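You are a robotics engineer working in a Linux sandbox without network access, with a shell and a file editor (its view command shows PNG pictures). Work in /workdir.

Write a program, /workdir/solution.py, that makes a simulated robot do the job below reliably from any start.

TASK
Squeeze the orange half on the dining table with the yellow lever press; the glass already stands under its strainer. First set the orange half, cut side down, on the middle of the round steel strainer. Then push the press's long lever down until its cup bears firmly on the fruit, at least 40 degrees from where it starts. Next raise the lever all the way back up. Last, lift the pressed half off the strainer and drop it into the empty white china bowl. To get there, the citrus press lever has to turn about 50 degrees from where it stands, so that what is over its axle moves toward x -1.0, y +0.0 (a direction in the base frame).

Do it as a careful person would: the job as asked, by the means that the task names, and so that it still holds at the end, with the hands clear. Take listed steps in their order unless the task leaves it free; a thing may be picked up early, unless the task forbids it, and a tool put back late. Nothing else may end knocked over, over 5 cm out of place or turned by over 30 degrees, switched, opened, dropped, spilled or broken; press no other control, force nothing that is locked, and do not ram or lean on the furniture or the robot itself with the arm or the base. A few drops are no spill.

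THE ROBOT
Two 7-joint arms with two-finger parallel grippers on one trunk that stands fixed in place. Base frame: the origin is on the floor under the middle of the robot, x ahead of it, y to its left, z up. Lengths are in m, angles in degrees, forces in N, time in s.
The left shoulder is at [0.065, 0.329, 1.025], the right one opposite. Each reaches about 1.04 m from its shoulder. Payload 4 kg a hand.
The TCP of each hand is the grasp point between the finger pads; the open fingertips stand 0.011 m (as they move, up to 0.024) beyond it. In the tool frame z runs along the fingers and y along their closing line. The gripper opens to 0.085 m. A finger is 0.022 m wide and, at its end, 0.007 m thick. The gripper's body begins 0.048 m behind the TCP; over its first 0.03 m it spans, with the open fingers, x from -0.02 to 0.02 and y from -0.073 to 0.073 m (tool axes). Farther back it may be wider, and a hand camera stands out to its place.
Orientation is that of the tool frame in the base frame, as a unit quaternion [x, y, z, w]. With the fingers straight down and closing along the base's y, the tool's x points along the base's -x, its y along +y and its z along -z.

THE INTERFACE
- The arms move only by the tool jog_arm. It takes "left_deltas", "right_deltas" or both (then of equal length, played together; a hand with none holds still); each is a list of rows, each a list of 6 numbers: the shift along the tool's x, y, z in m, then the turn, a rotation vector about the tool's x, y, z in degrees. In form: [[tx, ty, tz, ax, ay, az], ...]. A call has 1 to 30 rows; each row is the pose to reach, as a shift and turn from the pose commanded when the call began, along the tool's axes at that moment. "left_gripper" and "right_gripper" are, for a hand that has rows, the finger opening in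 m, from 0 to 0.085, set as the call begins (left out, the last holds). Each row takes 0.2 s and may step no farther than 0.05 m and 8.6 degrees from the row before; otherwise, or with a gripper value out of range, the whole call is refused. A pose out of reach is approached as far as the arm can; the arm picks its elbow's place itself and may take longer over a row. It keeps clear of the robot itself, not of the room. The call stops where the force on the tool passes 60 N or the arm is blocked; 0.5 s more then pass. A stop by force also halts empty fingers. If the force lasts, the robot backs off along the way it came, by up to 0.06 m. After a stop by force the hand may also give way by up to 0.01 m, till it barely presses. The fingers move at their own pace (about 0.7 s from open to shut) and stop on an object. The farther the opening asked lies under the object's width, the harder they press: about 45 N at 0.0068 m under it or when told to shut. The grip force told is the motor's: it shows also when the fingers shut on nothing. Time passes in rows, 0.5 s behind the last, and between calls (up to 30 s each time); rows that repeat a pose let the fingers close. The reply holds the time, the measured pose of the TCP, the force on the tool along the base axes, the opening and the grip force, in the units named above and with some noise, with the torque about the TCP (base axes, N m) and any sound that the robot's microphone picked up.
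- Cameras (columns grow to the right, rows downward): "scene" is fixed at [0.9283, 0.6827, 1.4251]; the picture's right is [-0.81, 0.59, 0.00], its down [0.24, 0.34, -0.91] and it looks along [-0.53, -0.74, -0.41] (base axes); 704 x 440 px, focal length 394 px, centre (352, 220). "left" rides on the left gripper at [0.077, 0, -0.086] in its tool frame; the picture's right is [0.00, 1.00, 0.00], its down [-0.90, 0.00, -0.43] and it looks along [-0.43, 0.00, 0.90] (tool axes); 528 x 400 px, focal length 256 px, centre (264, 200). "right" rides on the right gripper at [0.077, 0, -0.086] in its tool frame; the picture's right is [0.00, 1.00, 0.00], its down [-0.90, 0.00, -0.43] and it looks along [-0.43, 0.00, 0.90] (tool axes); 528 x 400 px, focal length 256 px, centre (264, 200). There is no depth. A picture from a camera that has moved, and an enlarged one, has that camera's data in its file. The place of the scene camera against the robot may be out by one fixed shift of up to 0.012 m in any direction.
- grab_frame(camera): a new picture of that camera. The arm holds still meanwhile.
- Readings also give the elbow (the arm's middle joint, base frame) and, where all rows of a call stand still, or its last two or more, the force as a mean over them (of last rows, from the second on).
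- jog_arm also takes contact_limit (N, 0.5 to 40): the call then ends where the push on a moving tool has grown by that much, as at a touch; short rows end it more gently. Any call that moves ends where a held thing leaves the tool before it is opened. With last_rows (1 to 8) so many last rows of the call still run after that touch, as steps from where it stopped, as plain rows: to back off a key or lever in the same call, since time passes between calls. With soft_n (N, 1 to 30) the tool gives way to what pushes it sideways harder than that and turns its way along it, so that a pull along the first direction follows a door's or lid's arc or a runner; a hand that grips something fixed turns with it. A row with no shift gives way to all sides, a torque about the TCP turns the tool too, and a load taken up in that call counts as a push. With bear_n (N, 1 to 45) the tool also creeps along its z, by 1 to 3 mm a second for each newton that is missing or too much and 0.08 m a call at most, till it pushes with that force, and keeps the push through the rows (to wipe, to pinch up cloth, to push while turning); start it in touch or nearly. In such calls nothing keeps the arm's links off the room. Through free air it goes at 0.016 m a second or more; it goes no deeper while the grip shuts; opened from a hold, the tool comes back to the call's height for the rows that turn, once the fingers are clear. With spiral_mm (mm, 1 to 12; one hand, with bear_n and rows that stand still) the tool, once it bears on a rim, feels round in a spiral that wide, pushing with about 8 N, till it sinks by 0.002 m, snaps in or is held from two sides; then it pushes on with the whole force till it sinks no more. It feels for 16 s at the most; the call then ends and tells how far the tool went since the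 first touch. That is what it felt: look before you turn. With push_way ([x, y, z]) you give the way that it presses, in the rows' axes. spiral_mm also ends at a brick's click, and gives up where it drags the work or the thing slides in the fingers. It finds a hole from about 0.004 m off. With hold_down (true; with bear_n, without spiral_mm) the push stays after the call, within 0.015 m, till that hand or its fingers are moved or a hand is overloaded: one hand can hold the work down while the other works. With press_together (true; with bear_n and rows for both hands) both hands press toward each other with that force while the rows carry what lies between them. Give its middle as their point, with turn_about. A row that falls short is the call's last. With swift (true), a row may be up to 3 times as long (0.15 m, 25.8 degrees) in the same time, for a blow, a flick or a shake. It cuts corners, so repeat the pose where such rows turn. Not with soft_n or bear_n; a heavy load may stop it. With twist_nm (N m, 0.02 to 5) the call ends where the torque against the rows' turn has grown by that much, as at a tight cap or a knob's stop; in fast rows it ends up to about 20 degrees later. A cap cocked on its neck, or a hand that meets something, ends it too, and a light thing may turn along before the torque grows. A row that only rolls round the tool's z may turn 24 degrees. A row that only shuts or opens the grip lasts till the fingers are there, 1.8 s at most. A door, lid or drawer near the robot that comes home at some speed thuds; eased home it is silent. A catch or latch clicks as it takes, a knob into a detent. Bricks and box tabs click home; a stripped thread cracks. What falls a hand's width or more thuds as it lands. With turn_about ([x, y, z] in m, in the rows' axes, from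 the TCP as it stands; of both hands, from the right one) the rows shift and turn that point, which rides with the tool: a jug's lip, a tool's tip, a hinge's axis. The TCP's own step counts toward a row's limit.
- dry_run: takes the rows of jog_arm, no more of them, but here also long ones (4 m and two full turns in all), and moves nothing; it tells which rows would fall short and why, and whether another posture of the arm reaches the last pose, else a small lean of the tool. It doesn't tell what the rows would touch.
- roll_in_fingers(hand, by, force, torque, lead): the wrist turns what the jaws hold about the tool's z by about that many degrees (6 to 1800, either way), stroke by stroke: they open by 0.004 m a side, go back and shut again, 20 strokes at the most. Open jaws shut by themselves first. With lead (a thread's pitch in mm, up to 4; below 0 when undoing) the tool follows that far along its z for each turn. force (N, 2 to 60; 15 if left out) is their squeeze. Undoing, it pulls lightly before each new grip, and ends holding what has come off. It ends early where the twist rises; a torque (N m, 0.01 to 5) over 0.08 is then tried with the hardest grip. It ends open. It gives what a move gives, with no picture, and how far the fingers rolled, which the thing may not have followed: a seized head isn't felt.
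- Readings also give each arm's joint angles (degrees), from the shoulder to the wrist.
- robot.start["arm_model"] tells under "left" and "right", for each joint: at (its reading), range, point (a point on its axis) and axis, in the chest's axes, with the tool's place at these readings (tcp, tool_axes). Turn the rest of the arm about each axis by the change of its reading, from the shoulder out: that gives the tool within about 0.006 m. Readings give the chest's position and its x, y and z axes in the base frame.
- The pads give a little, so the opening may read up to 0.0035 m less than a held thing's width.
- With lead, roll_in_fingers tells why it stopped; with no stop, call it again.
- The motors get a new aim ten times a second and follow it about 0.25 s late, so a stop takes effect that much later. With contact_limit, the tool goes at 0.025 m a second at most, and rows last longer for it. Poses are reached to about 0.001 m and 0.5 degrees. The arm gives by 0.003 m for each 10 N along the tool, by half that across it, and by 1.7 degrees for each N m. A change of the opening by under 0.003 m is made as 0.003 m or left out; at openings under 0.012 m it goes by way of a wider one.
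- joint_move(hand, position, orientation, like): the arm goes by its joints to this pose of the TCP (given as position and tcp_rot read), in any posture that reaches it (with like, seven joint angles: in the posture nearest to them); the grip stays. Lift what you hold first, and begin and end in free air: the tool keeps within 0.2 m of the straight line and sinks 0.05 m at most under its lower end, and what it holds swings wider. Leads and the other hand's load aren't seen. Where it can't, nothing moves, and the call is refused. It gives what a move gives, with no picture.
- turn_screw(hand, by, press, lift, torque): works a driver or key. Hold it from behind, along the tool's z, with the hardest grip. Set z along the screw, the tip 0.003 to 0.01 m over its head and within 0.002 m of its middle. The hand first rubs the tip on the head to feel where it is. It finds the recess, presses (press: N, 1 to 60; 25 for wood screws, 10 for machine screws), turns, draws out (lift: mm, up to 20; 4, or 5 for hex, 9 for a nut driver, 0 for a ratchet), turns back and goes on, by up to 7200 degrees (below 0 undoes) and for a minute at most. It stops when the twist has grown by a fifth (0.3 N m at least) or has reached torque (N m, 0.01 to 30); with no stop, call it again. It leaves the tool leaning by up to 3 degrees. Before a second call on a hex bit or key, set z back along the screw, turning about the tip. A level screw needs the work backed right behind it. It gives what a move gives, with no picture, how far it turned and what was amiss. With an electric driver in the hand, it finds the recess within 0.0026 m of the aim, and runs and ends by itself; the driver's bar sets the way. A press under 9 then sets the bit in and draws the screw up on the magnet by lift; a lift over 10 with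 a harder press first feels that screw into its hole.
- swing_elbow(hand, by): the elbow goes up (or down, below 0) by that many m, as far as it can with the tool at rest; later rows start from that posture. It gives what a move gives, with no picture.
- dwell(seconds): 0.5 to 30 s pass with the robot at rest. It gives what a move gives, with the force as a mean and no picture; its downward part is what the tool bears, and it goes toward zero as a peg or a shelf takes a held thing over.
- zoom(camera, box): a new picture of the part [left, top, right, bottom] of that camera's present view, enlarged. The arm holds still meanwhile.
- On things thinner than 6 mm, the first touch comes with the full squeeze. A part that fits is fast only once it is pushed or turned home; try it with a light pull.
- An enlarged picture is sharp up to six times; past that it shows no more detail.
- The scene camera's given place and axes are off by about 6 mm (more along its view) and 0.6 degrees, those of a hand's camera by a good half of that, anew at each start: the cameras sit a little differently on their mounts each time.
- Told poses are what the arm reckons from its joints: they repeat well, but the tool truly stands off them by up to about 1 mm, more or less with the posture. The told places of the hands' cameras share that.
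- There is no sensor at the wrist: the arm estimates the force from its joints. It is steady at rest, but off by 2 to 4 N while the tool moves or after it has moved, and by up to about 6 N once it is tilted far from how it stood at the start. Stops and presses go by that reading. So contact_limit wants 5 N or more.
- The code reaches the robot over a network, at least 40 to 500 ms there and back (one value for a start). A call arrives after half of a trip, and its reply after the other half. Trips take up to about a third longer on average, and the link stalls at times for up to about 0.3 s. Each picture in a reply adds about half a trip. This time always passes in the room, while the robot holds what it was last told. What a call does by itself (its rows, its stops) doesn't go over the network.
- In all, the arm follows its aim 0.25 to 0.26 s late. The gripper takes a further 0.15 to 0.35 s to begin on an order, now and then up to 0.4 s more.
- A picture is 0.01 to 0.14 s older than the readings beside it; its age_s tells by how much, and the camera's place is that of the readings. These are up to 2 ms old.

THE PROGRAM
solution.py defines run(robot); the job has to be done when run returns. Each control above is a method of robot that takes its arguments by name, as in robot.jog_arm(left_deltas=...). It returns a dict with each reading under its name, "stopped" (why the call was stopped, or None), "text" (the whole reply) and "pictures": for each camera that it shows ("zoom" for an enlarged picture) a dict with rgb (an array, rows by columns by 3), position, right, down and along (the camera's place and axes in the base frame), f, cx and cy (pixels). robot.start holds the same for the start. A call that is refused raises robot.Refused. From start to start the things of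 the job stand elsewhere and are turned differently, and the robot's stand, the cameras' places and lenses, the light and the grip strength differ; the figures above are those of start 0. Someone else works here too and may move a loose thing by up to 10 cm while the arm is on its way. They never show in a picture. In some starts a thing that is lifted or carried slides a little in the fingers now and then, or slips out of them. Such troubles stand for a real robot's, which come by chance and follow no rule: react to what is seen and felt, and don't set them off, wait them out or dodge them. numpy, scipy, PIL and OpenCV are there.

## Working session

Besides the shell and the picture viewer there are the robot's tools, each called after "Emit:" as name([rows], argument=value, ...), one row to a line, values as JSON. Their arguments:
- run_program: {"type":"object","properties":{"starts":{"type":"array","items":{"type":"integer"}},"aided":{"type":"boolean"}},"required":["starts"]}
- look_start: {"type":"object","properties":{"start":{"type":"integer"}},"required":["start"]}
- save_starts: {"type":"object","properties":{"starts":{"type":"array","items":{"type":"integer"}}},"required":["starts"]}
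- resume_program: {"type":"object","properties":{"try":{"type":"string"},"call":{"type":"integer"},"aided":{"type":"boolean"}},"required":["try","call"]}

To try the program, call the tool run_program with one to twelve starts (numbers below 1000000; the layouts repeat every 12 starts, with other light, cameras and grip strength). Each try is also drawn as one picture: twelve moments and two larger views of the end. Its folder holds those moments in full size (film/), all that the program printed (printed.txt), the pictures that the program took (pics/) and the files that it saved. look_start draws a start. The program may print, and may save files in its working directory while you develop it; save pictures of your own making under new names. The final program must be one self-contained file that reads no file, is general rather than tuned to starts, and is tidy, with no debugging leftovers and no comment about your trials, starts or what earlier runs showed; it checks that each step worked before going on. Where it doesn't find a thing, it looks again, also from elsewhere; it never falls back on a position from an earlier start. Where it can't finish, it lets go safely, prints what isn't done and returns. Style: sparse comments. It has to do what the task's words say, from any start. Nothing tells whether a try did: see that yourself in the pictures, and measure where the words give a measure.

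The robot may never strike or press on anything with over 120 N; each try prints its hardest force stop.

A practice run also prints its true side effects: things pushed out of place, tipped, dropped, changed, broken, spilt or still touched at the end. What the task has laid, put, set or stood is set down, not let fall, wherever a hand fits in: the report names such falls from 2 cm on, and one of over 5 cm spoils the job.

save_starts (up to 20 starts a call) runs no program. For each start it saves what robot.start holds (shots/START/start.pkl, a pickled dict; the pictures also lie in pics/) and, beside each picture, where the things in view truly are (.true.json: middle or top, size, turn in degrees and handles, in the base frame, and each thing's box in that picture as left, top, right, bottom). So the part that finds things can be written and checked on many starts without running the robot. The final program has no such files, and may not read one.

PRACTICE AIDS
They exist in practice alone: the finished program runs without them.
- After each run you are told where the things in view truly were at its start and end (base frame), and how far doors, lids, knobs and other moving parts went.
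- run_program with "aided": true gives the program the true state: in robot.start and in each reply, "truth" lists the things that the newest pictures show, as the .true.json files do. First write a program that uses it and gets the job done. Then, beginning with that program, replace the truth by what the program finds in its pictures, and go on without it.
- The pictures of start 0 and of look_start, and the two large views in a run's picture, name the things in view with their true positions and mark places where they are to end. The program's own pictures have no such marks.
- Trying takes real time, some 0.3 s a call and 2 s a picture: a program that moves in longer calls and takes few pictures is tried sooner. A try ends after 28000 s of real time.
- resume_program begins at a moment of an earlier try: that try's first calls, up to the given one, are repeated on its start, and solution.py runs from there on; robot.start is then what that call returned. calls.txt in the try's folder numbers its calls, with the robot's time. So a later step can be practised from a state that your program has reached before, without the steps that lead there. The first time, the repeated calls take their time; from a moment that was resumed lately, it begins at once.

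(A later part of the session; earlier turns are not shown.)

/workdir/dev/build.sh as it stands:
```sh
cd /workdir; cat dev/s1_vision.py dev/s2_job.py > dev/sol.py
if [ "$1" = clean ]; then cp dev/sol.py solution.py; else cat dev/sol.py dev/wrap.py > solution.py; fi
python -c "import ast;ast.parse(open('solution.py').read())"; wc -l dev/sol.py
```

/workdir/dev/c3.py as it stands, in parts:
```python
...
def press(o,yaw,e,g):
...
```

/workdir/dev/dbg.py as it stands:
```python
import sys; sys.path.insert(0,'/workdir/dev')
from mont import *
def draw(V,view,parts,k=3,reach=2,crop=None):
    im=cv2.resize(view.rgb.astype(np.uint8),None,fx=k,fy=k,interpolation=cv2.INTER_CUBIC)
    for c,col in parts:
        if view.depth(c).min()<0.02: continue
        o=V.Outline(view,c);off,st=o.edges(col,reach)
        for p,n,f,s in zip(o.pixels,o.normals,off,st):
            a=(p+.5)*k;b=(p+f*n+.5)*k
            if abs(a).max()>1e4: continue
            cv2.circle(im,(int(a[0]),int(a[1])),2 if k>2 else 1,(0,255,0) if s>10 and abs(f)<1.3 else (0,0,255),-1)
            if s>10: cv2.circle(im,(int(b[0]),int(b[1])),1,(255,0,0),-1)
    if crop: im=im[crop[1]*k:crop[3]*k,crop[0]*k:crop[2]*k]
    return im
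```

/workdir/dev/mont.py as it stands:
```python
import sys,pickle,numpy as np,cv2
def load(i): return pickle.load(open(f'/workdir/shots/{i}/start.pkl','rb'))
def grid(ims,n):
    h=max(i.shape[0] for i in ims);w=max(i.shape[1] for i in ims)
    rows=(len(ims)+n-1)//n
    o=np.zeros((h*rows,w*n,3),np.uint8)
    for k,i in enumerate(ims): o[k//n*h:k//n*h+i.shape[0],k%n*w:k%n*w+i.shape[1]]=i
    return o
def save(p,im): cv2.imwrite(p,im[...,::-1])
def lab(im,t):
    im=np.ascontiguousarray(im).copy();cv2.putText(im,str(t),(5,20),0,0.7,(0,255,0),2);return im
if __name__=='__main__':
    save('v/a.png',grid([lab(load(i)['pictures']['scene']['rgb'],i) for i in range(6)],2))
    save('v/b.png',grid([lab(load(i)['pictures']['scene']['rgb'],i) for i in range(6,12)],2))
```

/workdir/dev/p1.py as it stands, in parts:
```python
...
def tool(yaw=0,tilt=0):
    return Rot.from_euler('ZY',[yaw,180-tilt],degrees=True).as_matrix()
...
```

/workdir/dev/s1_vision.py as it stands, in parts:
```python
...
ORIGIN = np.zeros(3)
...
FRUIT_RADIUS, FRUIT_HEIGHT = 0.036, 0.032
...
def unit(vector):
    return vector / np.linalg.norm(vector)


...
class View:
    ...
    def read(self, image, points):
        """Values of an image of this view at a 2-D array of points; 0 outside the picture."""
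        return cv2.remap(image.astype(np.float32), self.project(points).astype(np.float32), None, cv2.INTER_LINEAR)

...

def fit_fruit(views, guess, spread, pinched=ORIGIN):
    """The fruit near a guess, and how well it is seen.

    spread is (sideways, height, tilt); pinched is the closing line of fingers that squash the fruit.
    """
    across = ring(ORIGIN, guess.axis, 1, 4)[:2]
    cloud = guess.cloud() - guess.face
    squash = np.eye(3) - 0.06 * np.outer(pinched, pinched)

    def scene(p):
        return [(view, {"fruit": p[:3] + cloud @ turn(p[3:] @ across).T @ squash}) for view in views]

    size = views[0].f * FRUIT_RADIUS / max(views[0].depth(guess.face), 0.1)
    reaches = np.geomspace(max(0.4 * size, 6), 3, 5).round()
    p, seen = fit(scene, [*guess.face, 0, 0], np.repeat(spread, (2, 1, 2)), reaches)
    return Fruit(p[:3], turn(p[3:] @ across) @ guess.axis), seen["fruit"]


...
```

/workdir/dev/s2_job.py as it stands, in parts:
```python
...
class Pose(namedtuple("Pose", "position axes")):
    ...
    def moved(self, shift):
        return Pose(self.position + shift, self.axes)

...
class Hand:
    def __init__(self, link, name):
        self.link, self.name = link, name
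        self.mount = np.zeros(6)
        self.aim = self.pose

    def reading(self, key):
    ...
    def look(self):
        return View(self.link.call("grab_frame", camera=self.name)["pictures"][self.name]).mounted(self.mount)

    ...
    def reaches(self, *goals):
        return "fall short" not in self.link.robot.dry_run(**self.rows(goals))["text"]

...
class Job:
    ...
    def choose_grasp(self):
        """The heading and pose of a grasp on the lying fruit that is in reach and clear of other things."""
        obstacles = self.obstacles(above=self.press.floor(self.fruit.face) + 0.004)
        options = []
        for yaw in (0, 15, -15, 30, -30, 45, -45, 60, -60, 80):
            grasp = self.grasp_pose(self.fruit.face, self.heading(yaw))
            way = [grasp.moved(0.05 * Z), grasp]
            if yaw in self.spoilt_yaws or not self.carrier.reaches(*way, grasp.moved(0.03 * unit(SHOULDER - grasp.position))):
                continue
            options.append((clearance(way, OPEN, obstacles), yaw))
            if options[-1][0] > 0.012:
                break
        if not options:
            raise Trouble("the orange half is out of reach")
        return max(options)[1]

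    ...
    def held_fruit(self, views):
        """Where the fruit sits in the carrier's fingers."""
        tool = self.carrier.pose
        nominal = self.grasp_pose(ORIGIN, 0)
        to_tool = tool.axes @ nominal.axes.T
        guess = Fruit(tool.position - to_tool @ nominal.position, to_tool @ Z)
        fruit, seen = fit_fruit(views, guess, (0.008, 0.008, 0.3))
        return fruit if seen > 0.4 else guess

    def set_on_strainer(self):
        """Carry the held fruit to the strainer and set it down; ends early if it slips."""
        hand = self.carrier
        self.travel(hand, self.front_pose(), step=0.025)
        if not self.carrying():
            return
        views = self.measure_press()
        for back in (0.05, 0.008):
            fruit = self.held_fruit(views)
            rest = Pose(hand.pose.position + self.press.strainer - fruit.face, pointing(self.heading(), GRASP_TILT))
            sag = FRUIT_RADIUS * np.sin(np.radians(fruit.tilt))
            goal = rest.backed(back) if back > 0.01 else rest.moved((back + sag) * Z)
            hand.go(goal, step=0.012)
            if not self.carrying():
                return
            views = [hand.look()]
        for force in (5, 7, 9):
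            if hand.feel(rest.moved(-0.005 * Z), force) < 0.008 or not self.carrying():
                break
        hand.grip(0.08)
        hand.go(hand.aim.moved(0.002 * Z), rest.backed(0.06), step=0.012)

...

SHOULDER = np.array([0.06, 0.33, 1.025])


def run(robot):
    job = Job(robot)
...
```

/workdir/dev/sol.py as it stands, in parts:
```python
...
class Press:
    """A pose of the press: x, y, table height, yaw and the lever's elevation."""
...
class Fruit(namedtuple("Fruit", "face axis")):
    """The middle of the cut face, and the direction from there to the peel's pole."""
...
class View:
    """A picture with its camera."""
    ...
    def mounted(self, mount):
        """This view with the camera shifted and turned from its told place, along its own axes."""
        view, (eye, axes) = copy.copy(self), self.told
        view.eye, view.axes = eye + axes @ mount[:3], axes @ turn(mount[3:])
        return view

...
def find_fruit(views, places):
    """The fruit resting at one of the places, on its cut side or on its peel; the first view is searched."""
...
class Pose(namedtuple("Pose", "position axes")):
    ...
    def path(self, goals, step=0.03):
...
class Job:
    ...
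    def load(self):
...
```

```bash
cd /workdir; python - <<'E'
p='dev/s1_vision.py'; s=open(p).read()
s=s.replace('''def fit_fruit(views, guess, spread, pinched=ORIGIN):
    """The fruit near a guess, and how well it is seen.

    spread is (sideways, height, tilt); pinched is the closing line of fingers that squash the fruit.
    """
''','''def fit_fruit(views, guess, spread, squash=np.eye(3)):
    """The fruit near a guess, and how well it is seen; spread is (sideways, height, tilt)."""
''').replace('''    squash = np.eye(3) - 0.06 * np.outer(pinched, pinched)
''','')
open(p,'w').write(s)
p='dev/s2_job.py'; s=open(p).read()
s=s.replace('''        fruit, seen = fit_fruit(views, guess, (0.008, 0.008, 0.3))
''','''        dent = max(0, 1 - (self.carrier.opening + 0.003) / (2 * FRUIT_RADIUS))
        squash = np.eye(3) - dent * np.outer(tool.axes[:, 1], tool.axes[:, 1])
        fruit, seen = fit_fruit(views, guess, (0.008, 0.008, 0.3), squash)
''')
s=s.replace('''            views = [hand.look()]
        for force''','''            views = [hand.look(), self.worker.look()]
        for force''')
s=s.replace('''SHOULDER = np.array([0.06, 0.33, 1.025])


''','')
s=s.replace('''            if yaw in self.spoilt_yaws or not self.carrier.reaches(*way, grasp.moved(0.03 * unit(SHOULDER - grasp.position))):
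''','''            nearer = grasp.moved(0.03 * unit(self.carrier.shoulder - grasp.position))
            if yaw in self.spoilt_yaws or not self.carrier.reaches(*way, nearer):
''')
s=s.replace('''        self.mount = np.zeros(6)
        self.aim = self.pose
''','''        self.shoulder = np.array(link.readings["chest position"]) + [0.065, 0.329 if name == "left" else -0.329, 0]
        self.mount = np.zeros(6)
        self.aim = self.pose
''')
open(p,'w').write(s)
E
sh dev/build.sh
```

```text
1008 dev/sol.py
```

Emit:
run_program(starts=[0,2,3,4,5,6,7,8,9,10,11,13], aided=true)

```text
start 0: the program ran to its end; ended at 331 s after 266 calls; force stops 0; side effects: none; picture: runs/012_start0/film.png
truly, at the start (base frame, m): orange half middle [0.49, 0.046, 0.806], turned -8.0 degrees; citrus press strainer top [0.68, -0.17, 0.96], turned -90.0 degrees; citrus press lever middle [0.691, -0.17, 1.131], turned to 0.5 degrees (shut 0.0, open 60.0); china bowl middle [0.711, 0.047, 0.829], turned -169.0 degrees; china lid middle [0.65, 0.36, 0.84], turned -180.0 degrees; juice glass middle [0.68, -0.17, 0.858], turned 180.0 degrees
truly, at the end (base frame, m): orange half middle [0.68, -0.171, 0.976], turned -9.0 degrees; citrus press strainer top [0.68, -0.17, 0.96], turned -90.0 degrees; citrus press lever middle [0.69, -0.17, 1.131], turned to 0.9 degrees (shut 0.0, open 60.0); china bowl middle [0.711, 0.047, 0.829], turned -169.0 degrees; juice glass middle [0.68, -0.17, 0.858], turned 180.0 degrees; citrus press middle [0.66, -0.17, 0.908], turned -90.0 degrees
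truly, parts that move: citrus press lever turns from 0 (shut) to 60 (open) degrees: 0.5 at the start, 0.5 to 0.9 on the way, 0.9 at the end
Stopped, as the orange half would not stay on the strainer's middle. Not done: set the orange half on the strainer; push the lever down; raise the lever; put the pressed half into the bowl.

start 2: the program ran to its end; ended at 209 s after 122 calls; force stops 0; side effects: none; picture: runs/012_start2/film.png
truly, at the start (base frame, m): orange half middle [0.505, 0.115, 0.806], turned 20.0 degrees; citrus press strainer top [0.68, -0.07, 0.96], turned -90.0 degrees; citrus press lever middle [0.691, -0.07, 1.131], turned to 0.5 degrees (shut 0.0, open 60.0); china bowl middle [0.699, 0.239, 0.829], turned -9.0 degrees; china lid middle [0.65, 0.46, 0.84], turned -180.0 degrees
truly, at the end (base frame, m): orange half middle [0.692, 0.242, 0.809], turned 20.0 degrees; citrus press strainer top [0.68, -0.07, 0.96], turned -90.0 degrees; citrus press lever middle [0.69, -0.07, 1.131], turned to 0.7 degrees (shut 0.0, open 60.0); china bowl middle [0.699, 0.24, 0.829], turned -9.0 degrees; juice glass middle [0.68, -0.07, 0.858], turned -180.0 degrees; citrus press middle [0.66, -0.07, 0.908], turned -90.0 degrees; china lid middle [0.65, 0.46, 0.84], turned -180.0 degrees; peach middle [0.962, 0.168, 0.918], turned 85.0 degrees; peach middle [0.987, 0.238, 0.917], turned 72.0 degrees; peach middle [1.014, 0.155, 0.968], turned -85.0 degrees; peach middle [1.037, 0.23, 0.976], turned 62.0 degrees; peach middle [1.013, 0.109, 0.915], turned -40.0 degrees; peach middle [1.036, 0.178, 0.901], turned -49.0 degrees; terracotta bowl middle [1.035, 0.18, 0.902], turned -168.0 degrees
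truly, parts that move: citrus press lever turns from 0 (shut) to 60 (open) degrees: 0.5 at the start, -0 to 60 on the way, 0.7 at the end

start 3: the program ran to its end; ended at 232 s after 172 calls; force stops 0; side effects: none; picture: runs/012_start3/film.png
truly, at the start (base frame, m): orange half middle [0.522, 0.283, 0.806], turned -56.0 degrees; citrus press strainer top [0.68, -0.07, 0.96], turned -90.0 degrees; citrus press lever middle [0.691, -0.07, 1.131], turned to 0.5 degrees (shut 0.0, open 60.0); china bowl middle [0.725, 0.169, 0.829], turned -87.0 degrees; china lid middle [0.65, 0.46, 0.84], turned -180.0 degrees
truly, at the end (base frame, m): orange half middle [0.724, 0.167, 0.81], turned -73.0 degrees; citrus press strainer top [0.68, -0.07, 0.96], turned -90.0 degrees; citrus press lever middle [0.691, -0.07, 1.132], turned to 0.1 degrees (shut 0.0, open 60.0); china bowl middle [0.725, 0.168, 0.829], turned -87.0 degrees; juice glass middle [0.68, -0.07, 0.858], turned -180.0 degrees; citrus press middle [0.66, -0.07, 0.908], turned -90.0 degrees; peach middle [0.962, 0.168, 0.918], turned 85.0 degrees; peach middle [0.987, 0.238, 0.917], turned 72.0 degrees; peach middle [1.013, 0.155, 0.968], turned -85.0 degrees; china lid middle [0.65, 0.46, 0.84], turned -180.0 degrees; peach middle [1.013, 0.109, 0.915], turned -40.0 degrees; peach middle [1.038, 0.23, 0.976], turned 62.0 degrees; peach middle [1.036, 0.178, 0.901], turned -49.0 degrees; terracotta bowl middle [1.035, 0.18, 0.902], turned -168.0 degrees; peach middle [1.058, 0.248, 0.91], turned -156.0 degrees; wooden riser middle [1.035, 0.18, 0.824], turned -180.0 degrees
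truly, parts that move: citrus press lever turns from 0 (shut) to 60 (open) degrees: 0.5 at the start, -0 to 60 on the way, 0.1 at the end

start 4: the program ran to its end; ended at 254 s after 176 calls; force stops 0; side effects: none; picture: runs/012_start4/film.png
truly, at the start (base frame, m): orange half middle [0.509, 0.108, 0.806], turned -98.0 degrees; citrus press strainer top [0.68, -0.17, 0.96], turned -90.0 degrees; citrus press lever middle [0.691, -0.17, 1.131], turned to 0.5 degrees (shut 0.0, open 60.0); china bowl middle [0.701, 0.049, 0.829], turned -10.0 degrees; china lid middle [0.65, 0.36, 0.84], turned -180.0 degrees; juice glass middle [0.68, -0.17, 0.858], turned 180.0 degrees
truly, at the end (base frame, m): orange half middle [0.699, 0.053, 0.809], turned -98.0 degrees; citrus press strainer top [0.682, -0.17, 0.96], turned -90.0 degrees; citrus press lever middle [0.693, -0.17, 1.132], turned to 0.1 degrees (shut 0.0, open 60.0); china bowl middle [0.701, 0.051, 0.829], turned -10.0 degrees; juice glass middle [0.682, -0.17, 0.858], turned -179.0 degrees; citrus press middle [0.662, -0.17, 0.908], turned -90.0 degrees; peach middle [0.962, 0.068, 0.918], turned 85.0 degrees; peach middle [1.013, 0.055, 0.968], turned -85.0 degrees; peach middle [0.988, 0.138, 0.917], turned 72.0 degrees; china lid middle [0.65, 0.36, 0.84], turned -180.0 degrees; peach middle [1.013, 0.009, 0.915], turned -40.0 degrees; peach middle [1.038, 0.13, 0.976], turned 62.0 degrees; peach middle [1.036, 0.078, 0.901], turned -49.0 degrees; terracotta bowl middle [1.035, 0.08, 0.902], turned -168.0 degrees
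truly, parts that move: citrus press lever turns from 0 (shut) to 60 (open) degrees: 0.5 at the start, -0 to 60 on the way, 0.1 at the end

start 5: the program ran to its end; ended at 37 s after 32 calls; force stops 0; side effects: orange half is still touched; picture: runs/012_start5/film.png
truly, at the start (base frame, m): orange half middle [0.505, 0.124, 0.806], turned -107.0 degrees; citrus press strainer top [0.68, -0.07, 0.96], turned -90.0 degrees; citrus press lever middle [0.691, -0.07, 1.131], turned to 0.5 degrees (shut 0.0, open 60.0); china bowl middle [0.665, 0.21, 0.829], turned -180.0 degrees; china lid middle [0.65, 0.46, 0.84], turned -180.0 degrees
truly, at the end (base frame, m): orange half middle [0.553, 0.055, 0.923], turned -107.0 degrees; citrus press strainer top [0.68, -0.07, 0.96], turned -90.0 degrees; citrus press lever middle [0.691, -0.07, 1.131], turned to 0.5 degrees (shut 0.0, open 60.0); china bowl middle [0.665, 0.21, 0.829], turned -180.0 degrees; juice glass middle [0.68, -0.07, 0.858], turned 180.0 degrees; citrus press middle [0.66, -0.07, 0.908], turned -90.0 degrees; peach middle [0.962, 0.168, 0.918], turned 85.0 degrees; china lid middle [0.65, 0.46, 0.84], turned -180.0 degrees
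truly, parts that move: citrus press lever turns from 0 (shut) to 60 (open) degrees: 0.5 at the start, 0.5 to 0.5 on the way, 0.5 at the end
Stopped, as row 1 steps farther than a row can; nothing moved. Not done: set the orange half on the strainer; push the lever down; raise the lever; put the pressed half into the bowl.

start 6: the program ran to its end; ended at 287 s after 212 calls; force stops 0; side effects: none; picture: runs/012_start6/film.png
truly, at the start (base frame, m): orange half middle [0.513, 0.195, 0.806], turned -111.0 degrees; citrus press strainer top [0.68, -0.07, 0.96], turned -90.0 degrees; citrus press lever middle [0.691, -0.07, 1.131], turned to 0.5 degrees (shut 0.0, open 60.0); china bowl middle [0.709, 0.215, 0.829], turned -81.0 degrees; china lid middle [0.65, 0.46, 0.84], turned -180.0 degrees
truly, at the end (base frame, m): orange half middle [0.708, 0.212, 0.809], turned -114.0 degrees; citrus press strainer top [0.68, -0.07, 0.96], turned -90.0 degrees; citrus press lever middle [0.69, -0.07, 1.131], turned to 0.6 degrees (shut 0.0, open 60.0); china bowl middle [0.709, 0.215, 0.829], turned -81.0 degrees; juice glass middle [0.68, -0.07, 0.858], turned -180.0 degrees; citrus press middle [0.66, -0.07, 0.908], turned -90.0 degrees; china lid middle [0.65, 0.46, 0.84], turned -180.0 degrees; peach middle [0.962, 0.168, 0.918], turned 85.0 degrees; peach middle [0.988, 0.238, 0.917], turned 72.0 degrees; peach middle [1.013, 0.155, 0.968], turned -85.0 degrees; peach middle [1.038, 0.23, 0.976], turned 62.0 degrees; peach middle [1.013, 0.109, 0.915], turned -40.0 degrees; peach middle [1.036, 0.178, 0.901], turned -49.0 degrees; terracotta bowl middle [1.035, 0.18, 0.902], turned -168.0 degrees; peach middle [1.058, 0.248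, 0.91], turned -156.0 degrees
truly, parts that move: citrus press lever turns from 0 (shut) to 60 (open) degrees: 0.5 at the start, 0.5 to 60 on the way, 0.6 at the end

start 7: the program ran to its end; ended at 349 s after 204 calls; force stops 0; side effects: none; picture: runs/012_start7/film.png
truly, at the start (base frame, m): orange half middle [0.502, 0.104, 0.806], turned -121.0 degrees; citrus press strainer top [0.68, -0.12, 0.96], turned -90.0 degrees; citrus press lever middle [0.691, -0.12, 1.131], turned to 0.5 degrees (shut 0.0, open 60.0); china bowl middle [0.669, 0.184, 0.829], turned -178.0 degrees; china lid middle [0.65, 0.41, 0.84], turned -180.0 degrees
truly, at the end (base frame, m): orange half middle [0.665, -0.124, 0.975], turned -120.0 degrees; citrus press strainer top [0.68, -0.12, 0.96], turned -90.0 degrees; citrus press lever middle [0.691, -0.12, 1.131], turned to 0.6 degrees (shut 0.0, open 60.0); china bowl middle [0.669, 0.184, 0.829], turned -178.0 degrees; juice glass middle [0.68, -0.12, 0.858], turned -180.0 degrees; citrus press middle [0.66, -0.12, 0.908], turned -90.0 degrees
truly, parts that move: citrus press lever turns from 0 (shut) to 60 (open) degrees: 0.5 at the start, -0 to 60 on the way, 0.6 at the end
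Stopped, as the pressed half could not be brought to the bowl. Not done: put the pressed half into the bowl.

start 8: the program ran to its end; ended at 358 s after 248 calls; force stops 0; side effects: none; picture: runs/012_start8/film.png
truly, at the start (base frame, m): orange half middle [0.485, 0.126, 0.806], turned -92.0 degrees; citrus press strainer top [0.68, -0.12, 0.96], turned -90.0 degrees; citrus press lever middle [0.691, -0.12, 1.131], turned to 0.5 degrees (shut 0.0, open 60.0); china bowl middle [0.741, 0.086, 0.829], turned 90.0 degrees; china lid middle [0.65, 0.41, 0.84], turned -180.0 degrees
truly, at the end (base frame, m): orange half middle [0.735, 0.087, 0.809], turned -84.0 degrees; citrus press strainer top [0.68, -0.12, 0.96], turned -90.0 degrees; citrus press lever middle [0.691, -0.12, 1.132], turned to 0.1 degrees (shut 0.0, open 60.0); china bowl middle [0.741, 0.086, 0.829], turned 90.0 degrees; juice glass middle [0.68, -0.12, 0.858], turned -180.0 degrees; citrus press middle [0.66, -0.12, 0.908], turned -90.0 degrees; peach middle [0.962, 0.118, 0.918], turned 85.0 degrees; peach middle [1.014, 0.105, 0.968], turned -85.0 degrees; peach middle [0.987, 0.188, 0.917], turned 72.0 degrees; peach middle [1.013, 0.059, 0.915], turned -40.0 degrees; peach middle [1.038, 0.18, 0.976], turned 62.0 degrees; peach middle [1.036, 0.128, 0.901], turned -49.0 degrees; terracotta bowl middle [1.035, 0.13, 0.902], turned -168.0 degrees; china lid middle [0.65, 0.41, 0.84], turned -180.0 degrees; wooden riser middle [1.035, 0.13, 0.824], turned -180.0 degrees; peach middle [1.087, 0.133, 0.97], turned -176.0 degrees
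truly, parts that move: citrus press lever turns from 0 (shut) to 60 (open) degrees: 0.5 at the start, 0 to 60 on the way, 0.1 at the end

start 9: the program ran to its end; ended at 305 s after 173 calls; force stops 0; side effects: none; picture: runs/012_start9/film.png
truly, at the start (base frame, m): orange half middle [0.498, 0.028, 0.806], turned 154.0 degrees; citrus press strainer top [0.68, -0.12, 0.96], turned -90.0 degrees; citrus press lever middle [0.691, -0.12, 1.131], turned to 0.5 degrees (shut 0.0, open 60.0); china bowl middle [0.595, 0.193, 0.829], turned 177.0 degrees; china lid middle [0.65, 0.41, 0.84], turned -180.0 degrees
truly, at the end (base frame, m): orange half middle [0.592, 0.196, 0.809], turned 169.0 degrees; citrus press strainer top [0.68, -0.12, 0.96], turned -90.0 degrees; citrus press lever middle [0.691, -0.12, 1.132], turned to 0.1 degrees (shut 0.0, open 60.0); china bowl middle [0.596, 0.19, 0.829], turned 177.0 degrees; china lid middle [0.65, 0.41, 0.84], turned -180.0 degrees; juice glass middle [0.68, -0.12, 0.858], turned -180.0 degrees; citrus press middle [0.66, -0.12, 0.908], turned -90.0 degrees; peach middle [0.962, 0.118, 0.918], turned 85.0 degrees; peach middle [0.987, 0.188, 0.917], turned 72.0 degrees; peach middle [1.014, 0.105, 0.968], turned -85.0 degrees; peach middle [1.013, 0.059, 0.915], turned -40.0 degrees; peach middle [1.037, 0.18, 0.976], turned 62.0 degrees; peach middle [1.036, 0.128, 0.901], turned -49.0 degrees
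truly, parts that move: citrus press lever turns from 0 (shut) to 60 (open) degrees: 0.5 at the start, 0 to 60 on the way, 0.1 at the end

start 10: the program ran to its end; ended at 390 s after 264 calls; force stops 0; side effects: none; picture: runs/012_start10/film.png
truly, at the start (base frame, m): orange half middle [0.509, 0.215, 0.806], turned 28.0 degrees; citrus press strainer top [0.68, -0.07, 0.96], turned -90.0 degrees; citrus press lever middle [0.691, -0.07, 1.131], turned to 0.5 degrees (shut 0.0, open 60.0); china bowl middle [0.697, 0.152, 0.829], turned -174.0 degrees; china lid middle [0.65, 0.46, 0.84], turned -180.0 degrees
truly, at the end (base frame, m): orange half middle [0.681, -0.071, 0.976], turned 12.0 degrees; citrus press strainer top [0.68, -0.07, 0.96], turned -90.0 degrees; citrus press lever middle [0.69, -0.07, 1.131], turned to 1.0 degrees (shut 0.0, open 60.0); china bowl middle [0.697, 0.152, 0.829], turned -174.0 degrees; juice glass middle [0.68, -0.07, 0.858], turned 180.0 degrees; citrus press middle [0.66, -0.07, 0.908], turned -90.0 degrees
truly, parts that move: citrus press lever turns from 0 (shut) to 60 (open) degrees: 0.5 at the start, 0.5 to 1 on the way, 1 at the end
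Stopped, as the orange half would not stay on the strainer's middle. Not done: set the orange half on the strainer; push the lever down; raise the lever; put the pressed half into the bowl.

start 11: the program ran to its end; ended at 408 s after 254 calls; force stops 0; side effects: none; picture: runs/012_start11/film.png
truly, at the start (base frame, m): orange half middle [0.517, 0.097, 0.806], turned -153.0 degrees; citrus press strainer top [0.68, -0.17, 0.96], turned -90.0 degrees; citrus press lever middle [0.691, -0.17, 1.131], turned to 0.5 degrees (shut 0.0, open 60.0); china bowl middle [0.714, 0.077, 0.829], turned 97.0 degrees; china lid middle [0.65, 0.36, 0.84], turned -180.0 degrees; juice glass middle [0.68, -0.17, 0.858], turned 180.0 degrees
truly, at the end (base frame, m): orange half middle [0.713, 0.077, 0.809], turned -156.0 degrees; citrus press strainer top [0.68, -0.17, 0.96], turned -90.0 degrees; citrus press lever middle [0.692, -0.17, 1.132], turned to 0.1 degrees (shut 0.0, open 60.0); china bowl middle [0.714, 0.076, 0.829], turned 97.0 degrees; juice glass middle [0.68, -0.17, 0.858], turned -180.0 degrees; citrus press middle [0.66, -0.17, 0.908], turned -90.0 degrees; peach middle [0.962, 0.068, 0.918], turned 85.0 degrees; peach middle [0.988, 0.138, 0.917], turned 72.0 degrees; china lid middle [0.65, 0.36, 0.84], turned -180.0 degrees; peach middle [1.013, 0.055, 0.968], turned -85.0 degrees; peach middle [1.013, 0.009, 0.915], turned -40.0 degrees; peach middle [1.038, 0.13, 0.976], turned 62.0 degrees; peach middle [1.036, 0.078, 0.901], turned -49.0 degrees; terracotta bowl middle [1.035, 0.08, 0.902], turned -168.0 degrees; peach middle [1.058, 0.148, 0.91], turned -156.0 degrees
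truly, parts that move: citrus press lever turns from 0 (shut) to 60 (open) degrees: 0.5 at the start, -0 to 60 on the way, 0.1 at the end

start 13: the program ran to its end; ended at 310 s after 181 calls; force stops 0; side effects: none; picture: runs/012_start13/film.png
truly, at the start (base frame, m): orange half middle [0.499, 0.177, 0.806], turned 140.0 degrees; citrus press strainer top [0.68, -0.07, 0.96], turned -90.0 degrees; citrus press lever middle [0.691, -0.07, 1.131], turned to 0.5 degrees (shut 0.0, open 60.0); china bowl middle [0.677, 0.255, 0.829], turned 93.0 degrees; china lid middle [0.65, 0.46, 0.84], turned -180.0 degrees
truly, at the end (base frame, m): orange half middle [0.562, -0.097, 0.825], turned 157.0 degrees; citrus press strainer top [0.68, -0.07, 0.96], turned -90.0 degrees; citrus press lever middle [0.691, -0.07, 1.132], turned to 0.1 degrees (shut 0.0, open 60.0); china bowl middle [0.677, 0.255, 0.829], turned 93.0 degrees; peach middle [0.962, 0.168, 0.918], turned 85.0 degrees; peach middle [0.987, 0.238, 0.917], turned 72.0 degrees; peach middle [1.014, 0.155, 0.968], turned -85.0 degrees; peach middle [1.037, 0.23, 0.976], turned 62.0 degrees; peach middle [1.036, 0.178, 0.901], turned -49.0 degrees; peach middle [1.013, 0.109, 0.915], turned -40.0 degrees; terracotta bowl middle [1.035, 0.18, 0.902], turned -168.0 degrees; peach middle [1.058, 0.248, 0.91], turned -156.0 degrees; peach middle [1.087, 0.184, 0.97], turned -176.0 degrees; wooden riser middle [1.035, 0.18, 0.824], turned -180.0 degrees; peach middle [1.086, 0.125, 0.917], turned -52.0 degrees; peach middle [1.11, 0.197, 0.907], turned -124.0 degrees
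truly, parts that move: citrus press lever turns from 0 (shut) to 60 (open) degrees: 0.5 at the start, 0 to 60 on the way, 0.1 at the end
Stopped, as the pressed half could not be brought to the bowl. Not done: put the pressed half into the bowl.
```

```bash
cd /workdir; cat > dev/tr.sh <<'E'
# usage: tr.sh RUN pattern [width]
grep -E "$2" /workdir/runs/$1/trace.txt | sed 's/array//g; s/np.float64//g; s/  */ /g; s/ q \[[^]]*\]//' | cut -c1-${3:-170}
E
sh dev/tr.sh 012_start0 "find_fruit|fit_fruit|fit_press|fit \(|close_on" 150 | head -36
```

```text
 find_fruit (([0.489, 0.045, 0.789]), 0.1, 'err', (([-0.9, -0.6, -1.2]), 0)) 0.06s
 fit ((([ 0.68, -0.17, 0.96]), ([-0.1, 59.4]), 'err', ([ 0.5, -0.3, 0.4]), 0.5), ([-3.5, 1.2, -0.5, -3.7, 1. , -0.7, 0. , 3.1, 0.2, -3.7, -1.1, 9.9]),
 find_fruit (([0.491, 0.046, 0.79 ]), 0.3, 'err', (([ 1. , -0.3, -0.5]), 0)) 0.05s
 find_fruit (([0.49 , 0.046, 0.79 ]), 0.4, 'err', (([ 0.3, -0.2, -0.1]), 0)) 0.18s
15 22.0 l close_on_fruit<pick_from_table 4 [0.4853, 0.045, 0.8131] F [1.1, -0.7, 0.6] w 0.0651 27.3 
 fit_press ((([ 0.681, -0.17 , 0.96 ]), ([-0. , 59.5]), 'err', ([ 0.7, 0. , -0.1]), 0.5), {'handle': 0.82, 'rod': 0.74, 'hub': 0.36, 'rim': 0.44, 'cup
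 fit_fruit ((([ 0.565, -0.17 , 1.017]), 0.2, 'err', (([ 0.4, -0.2, -0.1]), 0)), 0.61) 0.01s
 fit_fruit ((([ 0.646, -0.17 , 0.995]), 0.4, 'err', (([ 0.7, 0.5, -0.2]), 0)), 0.6) 0.01s
 find_fruit (([ 0.671, -0.17 , 0.961]), 1.2, 'err', (([-10. , 0.9, 0.9]), 0)) 0.13s
 fit_fruit ((([ 0.68 , -0.171, 0.96 ]), 0.9, 'err', (([-0.9, 0.6, -0. ]), 0)), 0.84) 0.01s
40 54.1 l close_on_fruit<pick_from_strainer 4 [0.6754, -0.1713, 0.9838] F [-0.2, -0.8, -0.3] w 0.0651 25.7 
 fit_press ((([ 0.681, -0.17 , 0.96 ]), ([-0. , 59.4]), 'err', ([ 0.6, -0. , -0. ]), 0.5), {'handle': 0.81, 'rod': 0.73, 'hub': 0.36, 'rim': 0.39, 'cu
 fit_fruit ((([ 0.566, -0.17 , 1.015]), 0.4, 'err', (([ 0.5, 0.5, -0.2]), 0)), 0.74) 0.01s
 fit_fruit ((([ 0.646, -0.17 , 0.995]), 0.8, 'err', (([ 0.6, 0.3, -1.1]), 0)), 0.63) 0.01s
 find_fruit (([ 0.672, -0.17 , 0.961]), 1.3, 'err', (([-8.6, 0.2, 1. ]), 0)) 0.13s
 fit_fruit ((([ 0.68, -0.17, 0.96]), 0.8, 'err', (([-0.6, 0. , -0. ]), 0)), 0.89) 0.01s
66 86.3 l close_on_fruit<pick_from_strainer 4 [0.6747, -0.1701, 0.9828] F [0.0, 2.2, -2.9] w 0.0651 26.8 
 fit_press ((([ 0.681, -0.17 , 0.96 ]), ([-0. , 59.3]), 'err', ([ 0.6, -0.1, -0.1]), 0.6), {'handle': 0.79, 'rod': 0.69, 'hub': 0.32, 'rim': 0.45, 'cu
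 fit_fruit ((([ 0.567, -0.17 , 1.015]), 0.3, 'err', (([ 0.7, -0.3, -0.8]), 0)), 0.67) 0.01s
 fit_fruit ((([ 0.646, -0.17 , 0.996]), 1.4, 'err', (([ 0.6, -0.1, -0.3]), 0)), 0.57) 0.01s
 find_fruit (([ 0.67 , -0.17 , 0.961]), 0.9, 'err', (([-10.3, 0.7, 1.3]), 0)) 0.13s
 fit_fruit ((([ 0.679, -0.17 , 0.96 ]), 0.7, 'err', (([-0.8, 0.7, -0.1]), 0)), 0.79) 0.01s
93 118.7 l close_on_fruit<pick_from_strainer 4 [0.674, -0.171, 0.9836] F [1.7, -0.2, 0.2] w 0.0649 28.8 
 fit_press ((([ 0.681, -0.17 , 0.96 ]), ([-0. , 59.2]), 'err', ([ 0.6, -0.3, 0.1]), 0.6), {'handle': 0.82, 'rod': 0.65, 'hub': 0.32, 'rim': 0.44, 'cup
 fit_fruit ((([ 0.566, -0.17 , 1.015]), 1.0, 'err', (([ 0.3, -0.3, -0.4]), 0)), 0.67) 0.01s
 fit_fruit ((([ 0.646, -0.169, 0.996]), 0.6, 'err', (([ 0.8, 0.5, -0.2]), 0)), 0.64) 0.01s
 find_fruit (([ 0.67 , -0.171, 0.961]), 1.0, 'err', (([-11.6, -0.2, 1.4]), 0)) 0.13s
 fit_fruit ((([ 0.681, -0.171, 0.96 ]), 0.5, 'err', (([-0.4, 0.3, 0.2]), 0)), 0.81) 0.01s
120 151.7 l close_on_fruit<pick_from_strainer 4 [0.6759, -0.1712, 0.9839] F [1.2, -0.8, 2.4] w 0.0651 26.0 
 fit_press ((([ 0.681, -0.17 , 0.96 ]), ([-0. , 59.2]), 'err', ([ 0.6, -0.1, 0. ]), 0.7), {'handle': 0.79, 'rod': 0.66, 'hub': 0.28, 'rim': 0.45, 'cup
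 fit_fruit ((([ 0.565, -0.17 , 1.015]), 0.7, 'err', (([ 0.3, 0.1, -1. ]), 0)), 0.67) 0.01s
 fit_fruit ((([ 0.646, -0.17 , 0.995]), 0.4, 'err', (([ 0.8, 0.5, -0.9]), 0)), 0.65) 0.01s
 find_fruit (([ 0.67 , -0.171, 0.962]), 1.1, 'err', (([-10.1, -0. , 1.5]), 0)) 0.12s
 fit_fruit ((([ 0.679, -0.171, 0.96 ]), 0.6, 'err', (([-0.7, -0. , -0.1]), 0)), 0.81) 0.01s
146 183.6 l close_on_fruit<pick_from_strainer 4 [0.6745, -0.1705, 0.9841] F [0.6, -0.4, 0.6] w 0.0651 26.2 
 fit_press ((([ 0.681, -0.17 , 0.96 ]), ([-0. , 59.2]), 'err', ([ 0.6, -0.1, 0.1]), 0.7), {'handle': 0.81, 'rod': 0.65, 'hub': 0.32, 'rim': 0.44, 'cup
```

```bash
cd /workdir; cat > dev/lg.py <<'E'
import sys,pickle,re; sys.path.insert(0,'/workdir/dev')
from dbg import *
import sol as V
np.set_printoptions(precision=4,suppress=True,linewidth=200)
def pose(r,h): return V.Pose(np.array(r[h+'_position']),V.Rotation.from_quat(r[h+'_tcp_rot']).as_matrix())
class Log:
    def __init__(s,run):
        s.L=pickle.load(open(f'/workdir/runs/{run}/log.pkl','rb'))
        t=open(f'/workdir/runs/{run}/trace.txt').read()
        l=[x for x in t.split('\n') if x.strip().startswith('fit (')][0]
        a=re.findall(r'array\(\[([^\]]*)\]\)',l)
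        m=np.array(a[-1].split(','),float)/1000
        s.m={'left':m[:6],'right':m[6:],'scene':np.zeros(6)}
        st=np.array(a[0].split(','),float); an=np.radians(np.array(a[1].split(','),float))
        s.press=V.Press([st[0],st[1],st[2]-0.17,an[0],an[1]])
    def view(s,k): return V.View(s.L[k][2]).mounted(s.m[s.L[k][1]])
    def truth(s,k,name='orange half'): return s.L[k][4].get(name)
    def err(s,k,f):
        if f is None: return None
        t=s.truth(k); return ((f.face+0.016*f.axis-t['centre'])*1000).round(1).tolist(),round(float(f.tilt)),t['tilt']
    def places(s):
        j=V.Job.__new__(V.Job); j.press=s.press; return j.places()
E
cat > dev/t5.py <<'E'
from lg import *
for n in (0,2,3,4,6,7,8,9,10,11,13):
    G=Log(f'012_start{n}'); c=0
    for k,e in enumerate(G.L):
        if e[0].startswith('search') and e[1]=='left' and G.truth(k)['centre'][2]>0.95 and c<2:
            c+=1
            vs=[G.view(k),G.view(k+1)]
            f=V.find_fruit(vs[:1],G.places())
            g=V.Fruit(G.press.strainer,V.Z)
            f2,s2=V.fit_fruit(vs,f or g,(0.01,0.001,0.02))
            f3,s3=V.fit_fruit(vs[1:],f or g,(0.01,0.001,0.02))
            print(n,k,G.err(k,f),G.err(k,f2),round(s2,2),G.err(k,f3),round(s3,2))
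E
cd dev; python t5.py
```

```text
0 14 ([-10.2, 0.5, 1.1], 1, 0) ([-0.9, 0.9, -0.2], 1, 0) 0.69 ([-0.3, 0.6, 0.6], 1, 0) 0.94
0 24 ([-0.8, 0.1, -0.1], 0, 0) ([0.0, 0.3, -0.1], 1, 0) 0.79 ([2.0, 2.6, -0.2], 1, 0) 0.97
2 14 ([-10.9, -0.3, 1.3], 1, 0) ([0.7, -0.3, -0.2], 1, 0) 0.74 ([-1.3, -3.1, 0.7], 1, 0) 0.77
2 24 ([-2.2, 0.3, 0.4], 0, 0) ([1.1, 0.5, -0.3], 1, 0) 0.76 ([-0.0, -0.9, -0.2], 1, 0) 0.87
3 14 ([-7.2, 1.7, 4.0], 2, 0) ([-0.3, 1.1, 3.1], 3, 0) 0.49 ([-4.4, -5.0, 2.7], 1, 0) 0.75
3 24 ([-7.2, 1.1, 4.3], 2, 0) ([-1.2, 0.8, 3.3], 4, 0) 0.61 ([-4.7, -5.8, 3.0], 1, 0) 0.72
4 14 ([-6.2, 0.2, 1.1], 1, 0) ([-1.6, 0.6, 0.2], 3, 0) 0.65 ([0.3, 0.9, 0.3], 1, 0) 0.84
4 24 ([-8.0, 1.1, 1.3], 1, 0) ([-0.6, 1.3, 0.1], 1, 0) 0.64 ([-1.4, -0.4, 0.4], 1, 0) 0.94
6 14 ([-2.8, 0.3, -1.0], 0, 0) ([-2.0, 0.8, -0.9], 1, 0) 0.78 ([0.1, 3.0, -0.5], 0, 0) 0.84
6 24 ([-15.4, 0.2, 0.7], 1, 0) ([-2.7, 0.5, -0.9], 1, 0) 0.75 ([-2.6, -0.5, 0.4], 1, 0) 0.78
7 14 ([-5.6, 0.1, 0.4], 1, 0) ([-1.0, 0.4, -0.2], 0, 0) 0.81 ([-1.7, -0.2, -0.1], 1, 0) 0.88
7 21 ([-9.3, 0.1, 0.3], 0, 0) ([-3.3, 0.6, -1.0], 2, 0) 0.52 ([0.4, 2.6, 0.2], 1, 0) 0.68
8 14 ([-11.9, -0.3, 0.9], 1, 0) ([1.0, -0.2, -0.8], 1, 0) 0.81 ([-1.3, -4.3, 0.6], 1, 0) 0.75
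8 24 ([-13.6, -0.5, 1.3], 1, 0) ([0.4, -0.3, -0.8], 1, 0) 0.76 ([-2.5, -5.0, 0.8], 1, 0) 0.72
9 14 ([-9.7, -1.1, 2.3], 1, 0) ([-0.4, -0.8, 0.9], 1, 0) 0.81 ([-0.5, -0.9, 1.3], 1, 0) 0.77
9 24 ([-10.4, -1.4, 2.3], 1, 0) ([-1.8, -0.8, 0.8], 2, 0) 0.61 ([-0.8, -1.1, 1.3], 1, 0) 0.94
10 14 ([-14.5, -0.1, 2.7], 1, 0) ([-0.1, 0.2, 0.5], 1, 0) 0.67 ([-3.5, -4.4, 2.1], 1, 0) 0.75
10 24 ([-15.2, -0.7, 3.0], 1, 0) ([-0.1, 0.0, 0.5], 1, 0) 0.7 ([-3.4, -4.9, 2.1], 1, 0) 0.79
11 18 ([-1.7, 0.7, -1.0], 0, 0) ([-4.1, 0.9, -1.7], 1, 0) 0.67 ([-4.2, -0.2, -1.7], 0, 0) 0.84
11 28 ([-10.2, 0.1, -0.2], 1, 0) ([-4.8, 0.4, -1.3], 3, 0) 0.71 ([-6.2, -1.9, -1.3], 1, 0) 0.81
13 26 ([-14.6, 0.0, 2.8], 1, 0) ([-0.3, 0.1, 0.5], 1, 0) 0.78 ([-4.8, -6.5, 1.8], 1, 0) 0.78
13 30 ([-6.3, 0.9, 1.2], 2, 0) ([0.3, 0.5, 0.2], 1, 0) 0.7 ([-0.4, -0.6, 0.7], 2, 0) 0.81
```

```bash
cd /workdir; sh dev/tr.sh 012_start5 "." 190 | tail -24; echo; sh dev/tr.sh 012_start7 "unload|find_fruit|fit_fruit|pick_from_str|close_on" 170 | tail -n +20 | head -40
```

```text
 find_fruit (([0.504, 0.124, 0.79 ]), 0.2, 'err', (([-0.6, -0.1, 0.3]), 0)) 0.03s
12 16.9 l pick_from_table<pick 2 [0.4996, 0.1239, 0.8429] F [-1.2, 1.0, -1.2] w 0.0853 0.0 
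13 19.4 l pick_from_table<pick 8 [0.5001, 0.1239, 0.8132] F [-0.1, 0.9, -0.6] w 0.0853 0.1 
14 22.0 l close_on_fruit<pick_from_table 4 [0.4999, 0.1239, 0.8136] F [-0.4, 1.0, -0.3] w 0.0659 18.1 
15 23.9 l pick_from_table<pick 6 [0.4988, 0.1239, 0.8633] F [-1.3, 0.5, -2.3] w 0.0659 17.7 
16 25.4 l travel<set_on_strainer 12 [0.513, 0.0822, 0.9006] F [-1.0, 0.7, -2.6] w 0.0659 17.7 
17 26.3 l travel<set_on_strainer 10 [0.5139, 0.0822, 0.9035] F [-1.4, -0.2, -3.4] w 0.0659 17.9 
18 27.3 l travel<set_on_strainer 10 [0.5171, 0.0751, 0.911] F [-1.0, 0.4, -2.4] w 0.0659 18.0 
19 pic 8 left measure_press<set_on_strainer
20 pic 9 right measure_press<set_on_strainer
 fit_press ((([ 0.68, -0.07, 0.96]), ([-0.2, 59.2]), 'err', ([ 0.4, -0.4, 0.1]), 0.5), {'base': 0.65, 'rim': 0.34, 'handle': 0.61, 'funnel': 0.12, 'cup': 0.53, 'rod': 0.56, 'hub': 0.32}) 0.0
 fit_fruit ((([0.522, 0.075, 0.888]), 0.6, 'err', (([-0.3, -0.3, -0.2]), 1)), 0.8) 0.01s
21 29.0 l set_on_strainer<load 20 [0.5204, 0.0729, 0.9142] F [-1.6, 1.8, -3.6] w 0.0659 17.6 
22 30.2 l set_on_strainer<load 19 [0.5283, 0.0661, 0.9197] F [-1.3, 1.0, -2.7] w 0.0659 18.0 
23 31.1 l set_on_strainer<load 18 [0.5304, 0.0645, 0.9224] F [-0.5, 1.2, -3.0] w 0.0659 18.3 
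24 pic 10 left set_on_strainer<load
25 pic 11 right set_on_strainer<load
 fit_fruit ((([0.536, 0.064, 0.899]), 0.2, 'err', (([-0.5, 0.1, -0.1]), 1)), 0.72) 0.01s
26 32.7 l set_on_strainer<load 19 [0.5351, 0.0628, 0.9245] F [-1.8, 1.0, -2.0] w 0.0659 17.9 
27 33.9 l set_on_strainer<load 19 [0.5424, 0.0571, 0.9282] F [-2.0, 1.0, -2.9] w 0.0659 17.5 
28 34.8 l set_on_strainer<load 18 [0.5451, 0.0561, 0.9295] F [-2.1, 0.1, -3.2] w 0.0659 17.9 
29 pic 12 left set_on_strainer<load
30 pic 13 right set_on_strainer<load
31 36.6 l set_on_strainer<load 30 [0.5485, 0.0553, 0.9301] F [-1.5, 0.8, -2.9] w 0.0659 17.5 

81 150.7 l pick_from_strainer<pick 8 [0.6581, -0.1195, 1.002] F [-2.1, 0.4, -0.9] w 0.0577 0.1 stopped in row 4 (left hand): the held thing left the tool; the commanded p
82 152.6 l pick_from_strainer<pick 5 [0.5578, -0.1192, 1.039] F [-1.1, -0.8, -0.5] w 0.0577 0.1 
83 154.8 l unload 4 [0.5581, -0.1193, 1.0387] F [-1.2, -0.4, -0.5] w 0.0853 0.1 
84 pic 25 left search<unload
85 pic 26 right search<unload
 find_fruit (([ 0.673, -0.121, 0.959]), 0.3, 'err', (([-6.3, 1. , 0. ]), 0)) 0.13s
86 157.7 l travel<pick_from_strainer 2 [0.5587, -0.12, 1.039] F [-1.2, -0.6, 0.1] w 0.0853 0.0 
87 159.8 l pick_from_strainer<pick 4 [0.5589, -0.1198, 1.0386] F [-2.2, -0.6, -0.3] w 0.0803 0.1 
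88 161.6 l pick_from_strainer<pick 4 [0.6253, -0.1212, 1.0234] F [-3.0, -0.7, -0.1] w 0.0803 0.2 
89 pic 27 left pick_from_strainer<pick
90 pic 28 right pick_from_strainer<pick
 fit_fruit ((([ 0.678, -0.121, 0.958]), 2.1, 'err', (([-0.2, 1. , -0.9]), 0)), 0.64) 0.01s
91 164.3 l pick_from_strainer<pick 2 [0.649, -0.1209, 1.0061] F [-2.7, -0.9, 0.2] w 0.0803 0.1 
92 167.1 l pick_from_strainer<pick 9 [0.6734, -0.1218, 0.9805] F [-1.5, -0.5, -0.5] w 0.0803 0.0 
93 169.5 l close_on_fruit<pick_from_strainer 4 [0.6735, -0.1217, 0.9833] F [-2.8, -0.8, 2.5] w 0.0641 19.4 
94 171.2 l pick_from_strainer<pick 8 [0.6522, -0.1209, 1.0042] F [-1.9, -0.4, -1.0] w 0.0583 0.0 stopped in row 5 (left hand): the held thing left the tool; the commanded
95 173.2 l pick_from_strainer<pick 5 [0.5577, -0.1201, 1.0385] F [-2.3, -0.6, 0.2] w 0.0583 0.1 
96 175.5 l unload 4 [0.5581, -0.12, 1.0384] F [-2.2, -0.7, 0.2] w 0.0853 0.1 
97 pic 29 left search<unload
98 pic 30 right search<unload
 find_fruit (([ 0.674, -0.122, 0.958]), 1.1, 'err', (([-1.2, 1.3, -0.7]), 0)) 0.13s
99 178.4 l travel<pick_from_strainer 2 [0.5585, -0.1191, 1.0395] F [-2.4, -0.5, -0.4] w 0.0853 0.1 
100 180.5 l pick_from_strainer<pick 4 [0.5585, -0.1191, 1.0395] F [-2.5, -1.2, 0.3] w 0.0803 0.0 
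101 182.3 l pick_from_strainer<pick 4 [0.6268, -0.1215, 1.0229] F [-1.8, -0.1, -0.7] w 0.0803 0.2 
102 pic 31 left pick_from_strainer<pick
103 pic 32 right pick_from_strainer<pick
 fit_fruit ((([ 0.673, -0.122, 0.958]), 3.8, 'err', (([-1.8, 2.2, -1.1]), 0)), 0.54) 0.01s
104 185.0 l pick_from_strainer<pick 2 [0.644, -0.1219, 1.006] F [-2.5, -0.9, -0.1] w 0.0803 0.1 
105 187.8 l pick_from_strainer<pick 9 [0.6692, -0.122, 0.9801] F [-2.7, 0.1, -0.6] w 0.0803 0.0 
106 190.0 l close_on_fruit<pick_from_strainer 4 [0.6688, -0.1222, 0.9825] F [-2.6, 0.2, 1.8] w 0.0641 22.8 
107 191.6 l pick_from_strainer<pick 8 [0.6518, -0.1216, 0.9988] F [-2.0, -0.4, 0.1] w 0.0577 0.0 stopped in row 4 (left hand): the held thing left the tool; the commanded
108 193.6 l pick_from_strainer<pick 5 [0.5582, -0.1195, 1.0395] F [-2.3, 0.1, -1.2] w 0.0577 0.1 
109 195.7 l unload 4 [0.5585, -0.1196, 1.0393] F [-2.2, -0.1, -1.2] w 0.0853 0.1 
110 pic 33 left search<unload
111 pic 34 right search<unload
 find_fruit (([ 0.674, -0.123, 0.958]), 0.8, 'err', (([ 2.6, 0.4, -1.1]), 0)) 0.13s
112 198.6 l travel<pick_from_strainer 2 [0.5585, -0.1196, 1.0382] F [-2.0, 0.5, -0.1] w 0.0853 0.0 
113 200.9 l pick_from_strainer<pick 4 [0.5584, -0.1196, 1.0382] F [-2.1, 0.5, -0.3] w 0.0803 0.1 
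114 202.7 l pick_from_strainer<pick 4 [0.6266, -0.1226, 1.0235] F [-3.0, 0.2, -0.3] w 0.0803 0.1 
115 pic 35 left pick_from_strainer<pick
```

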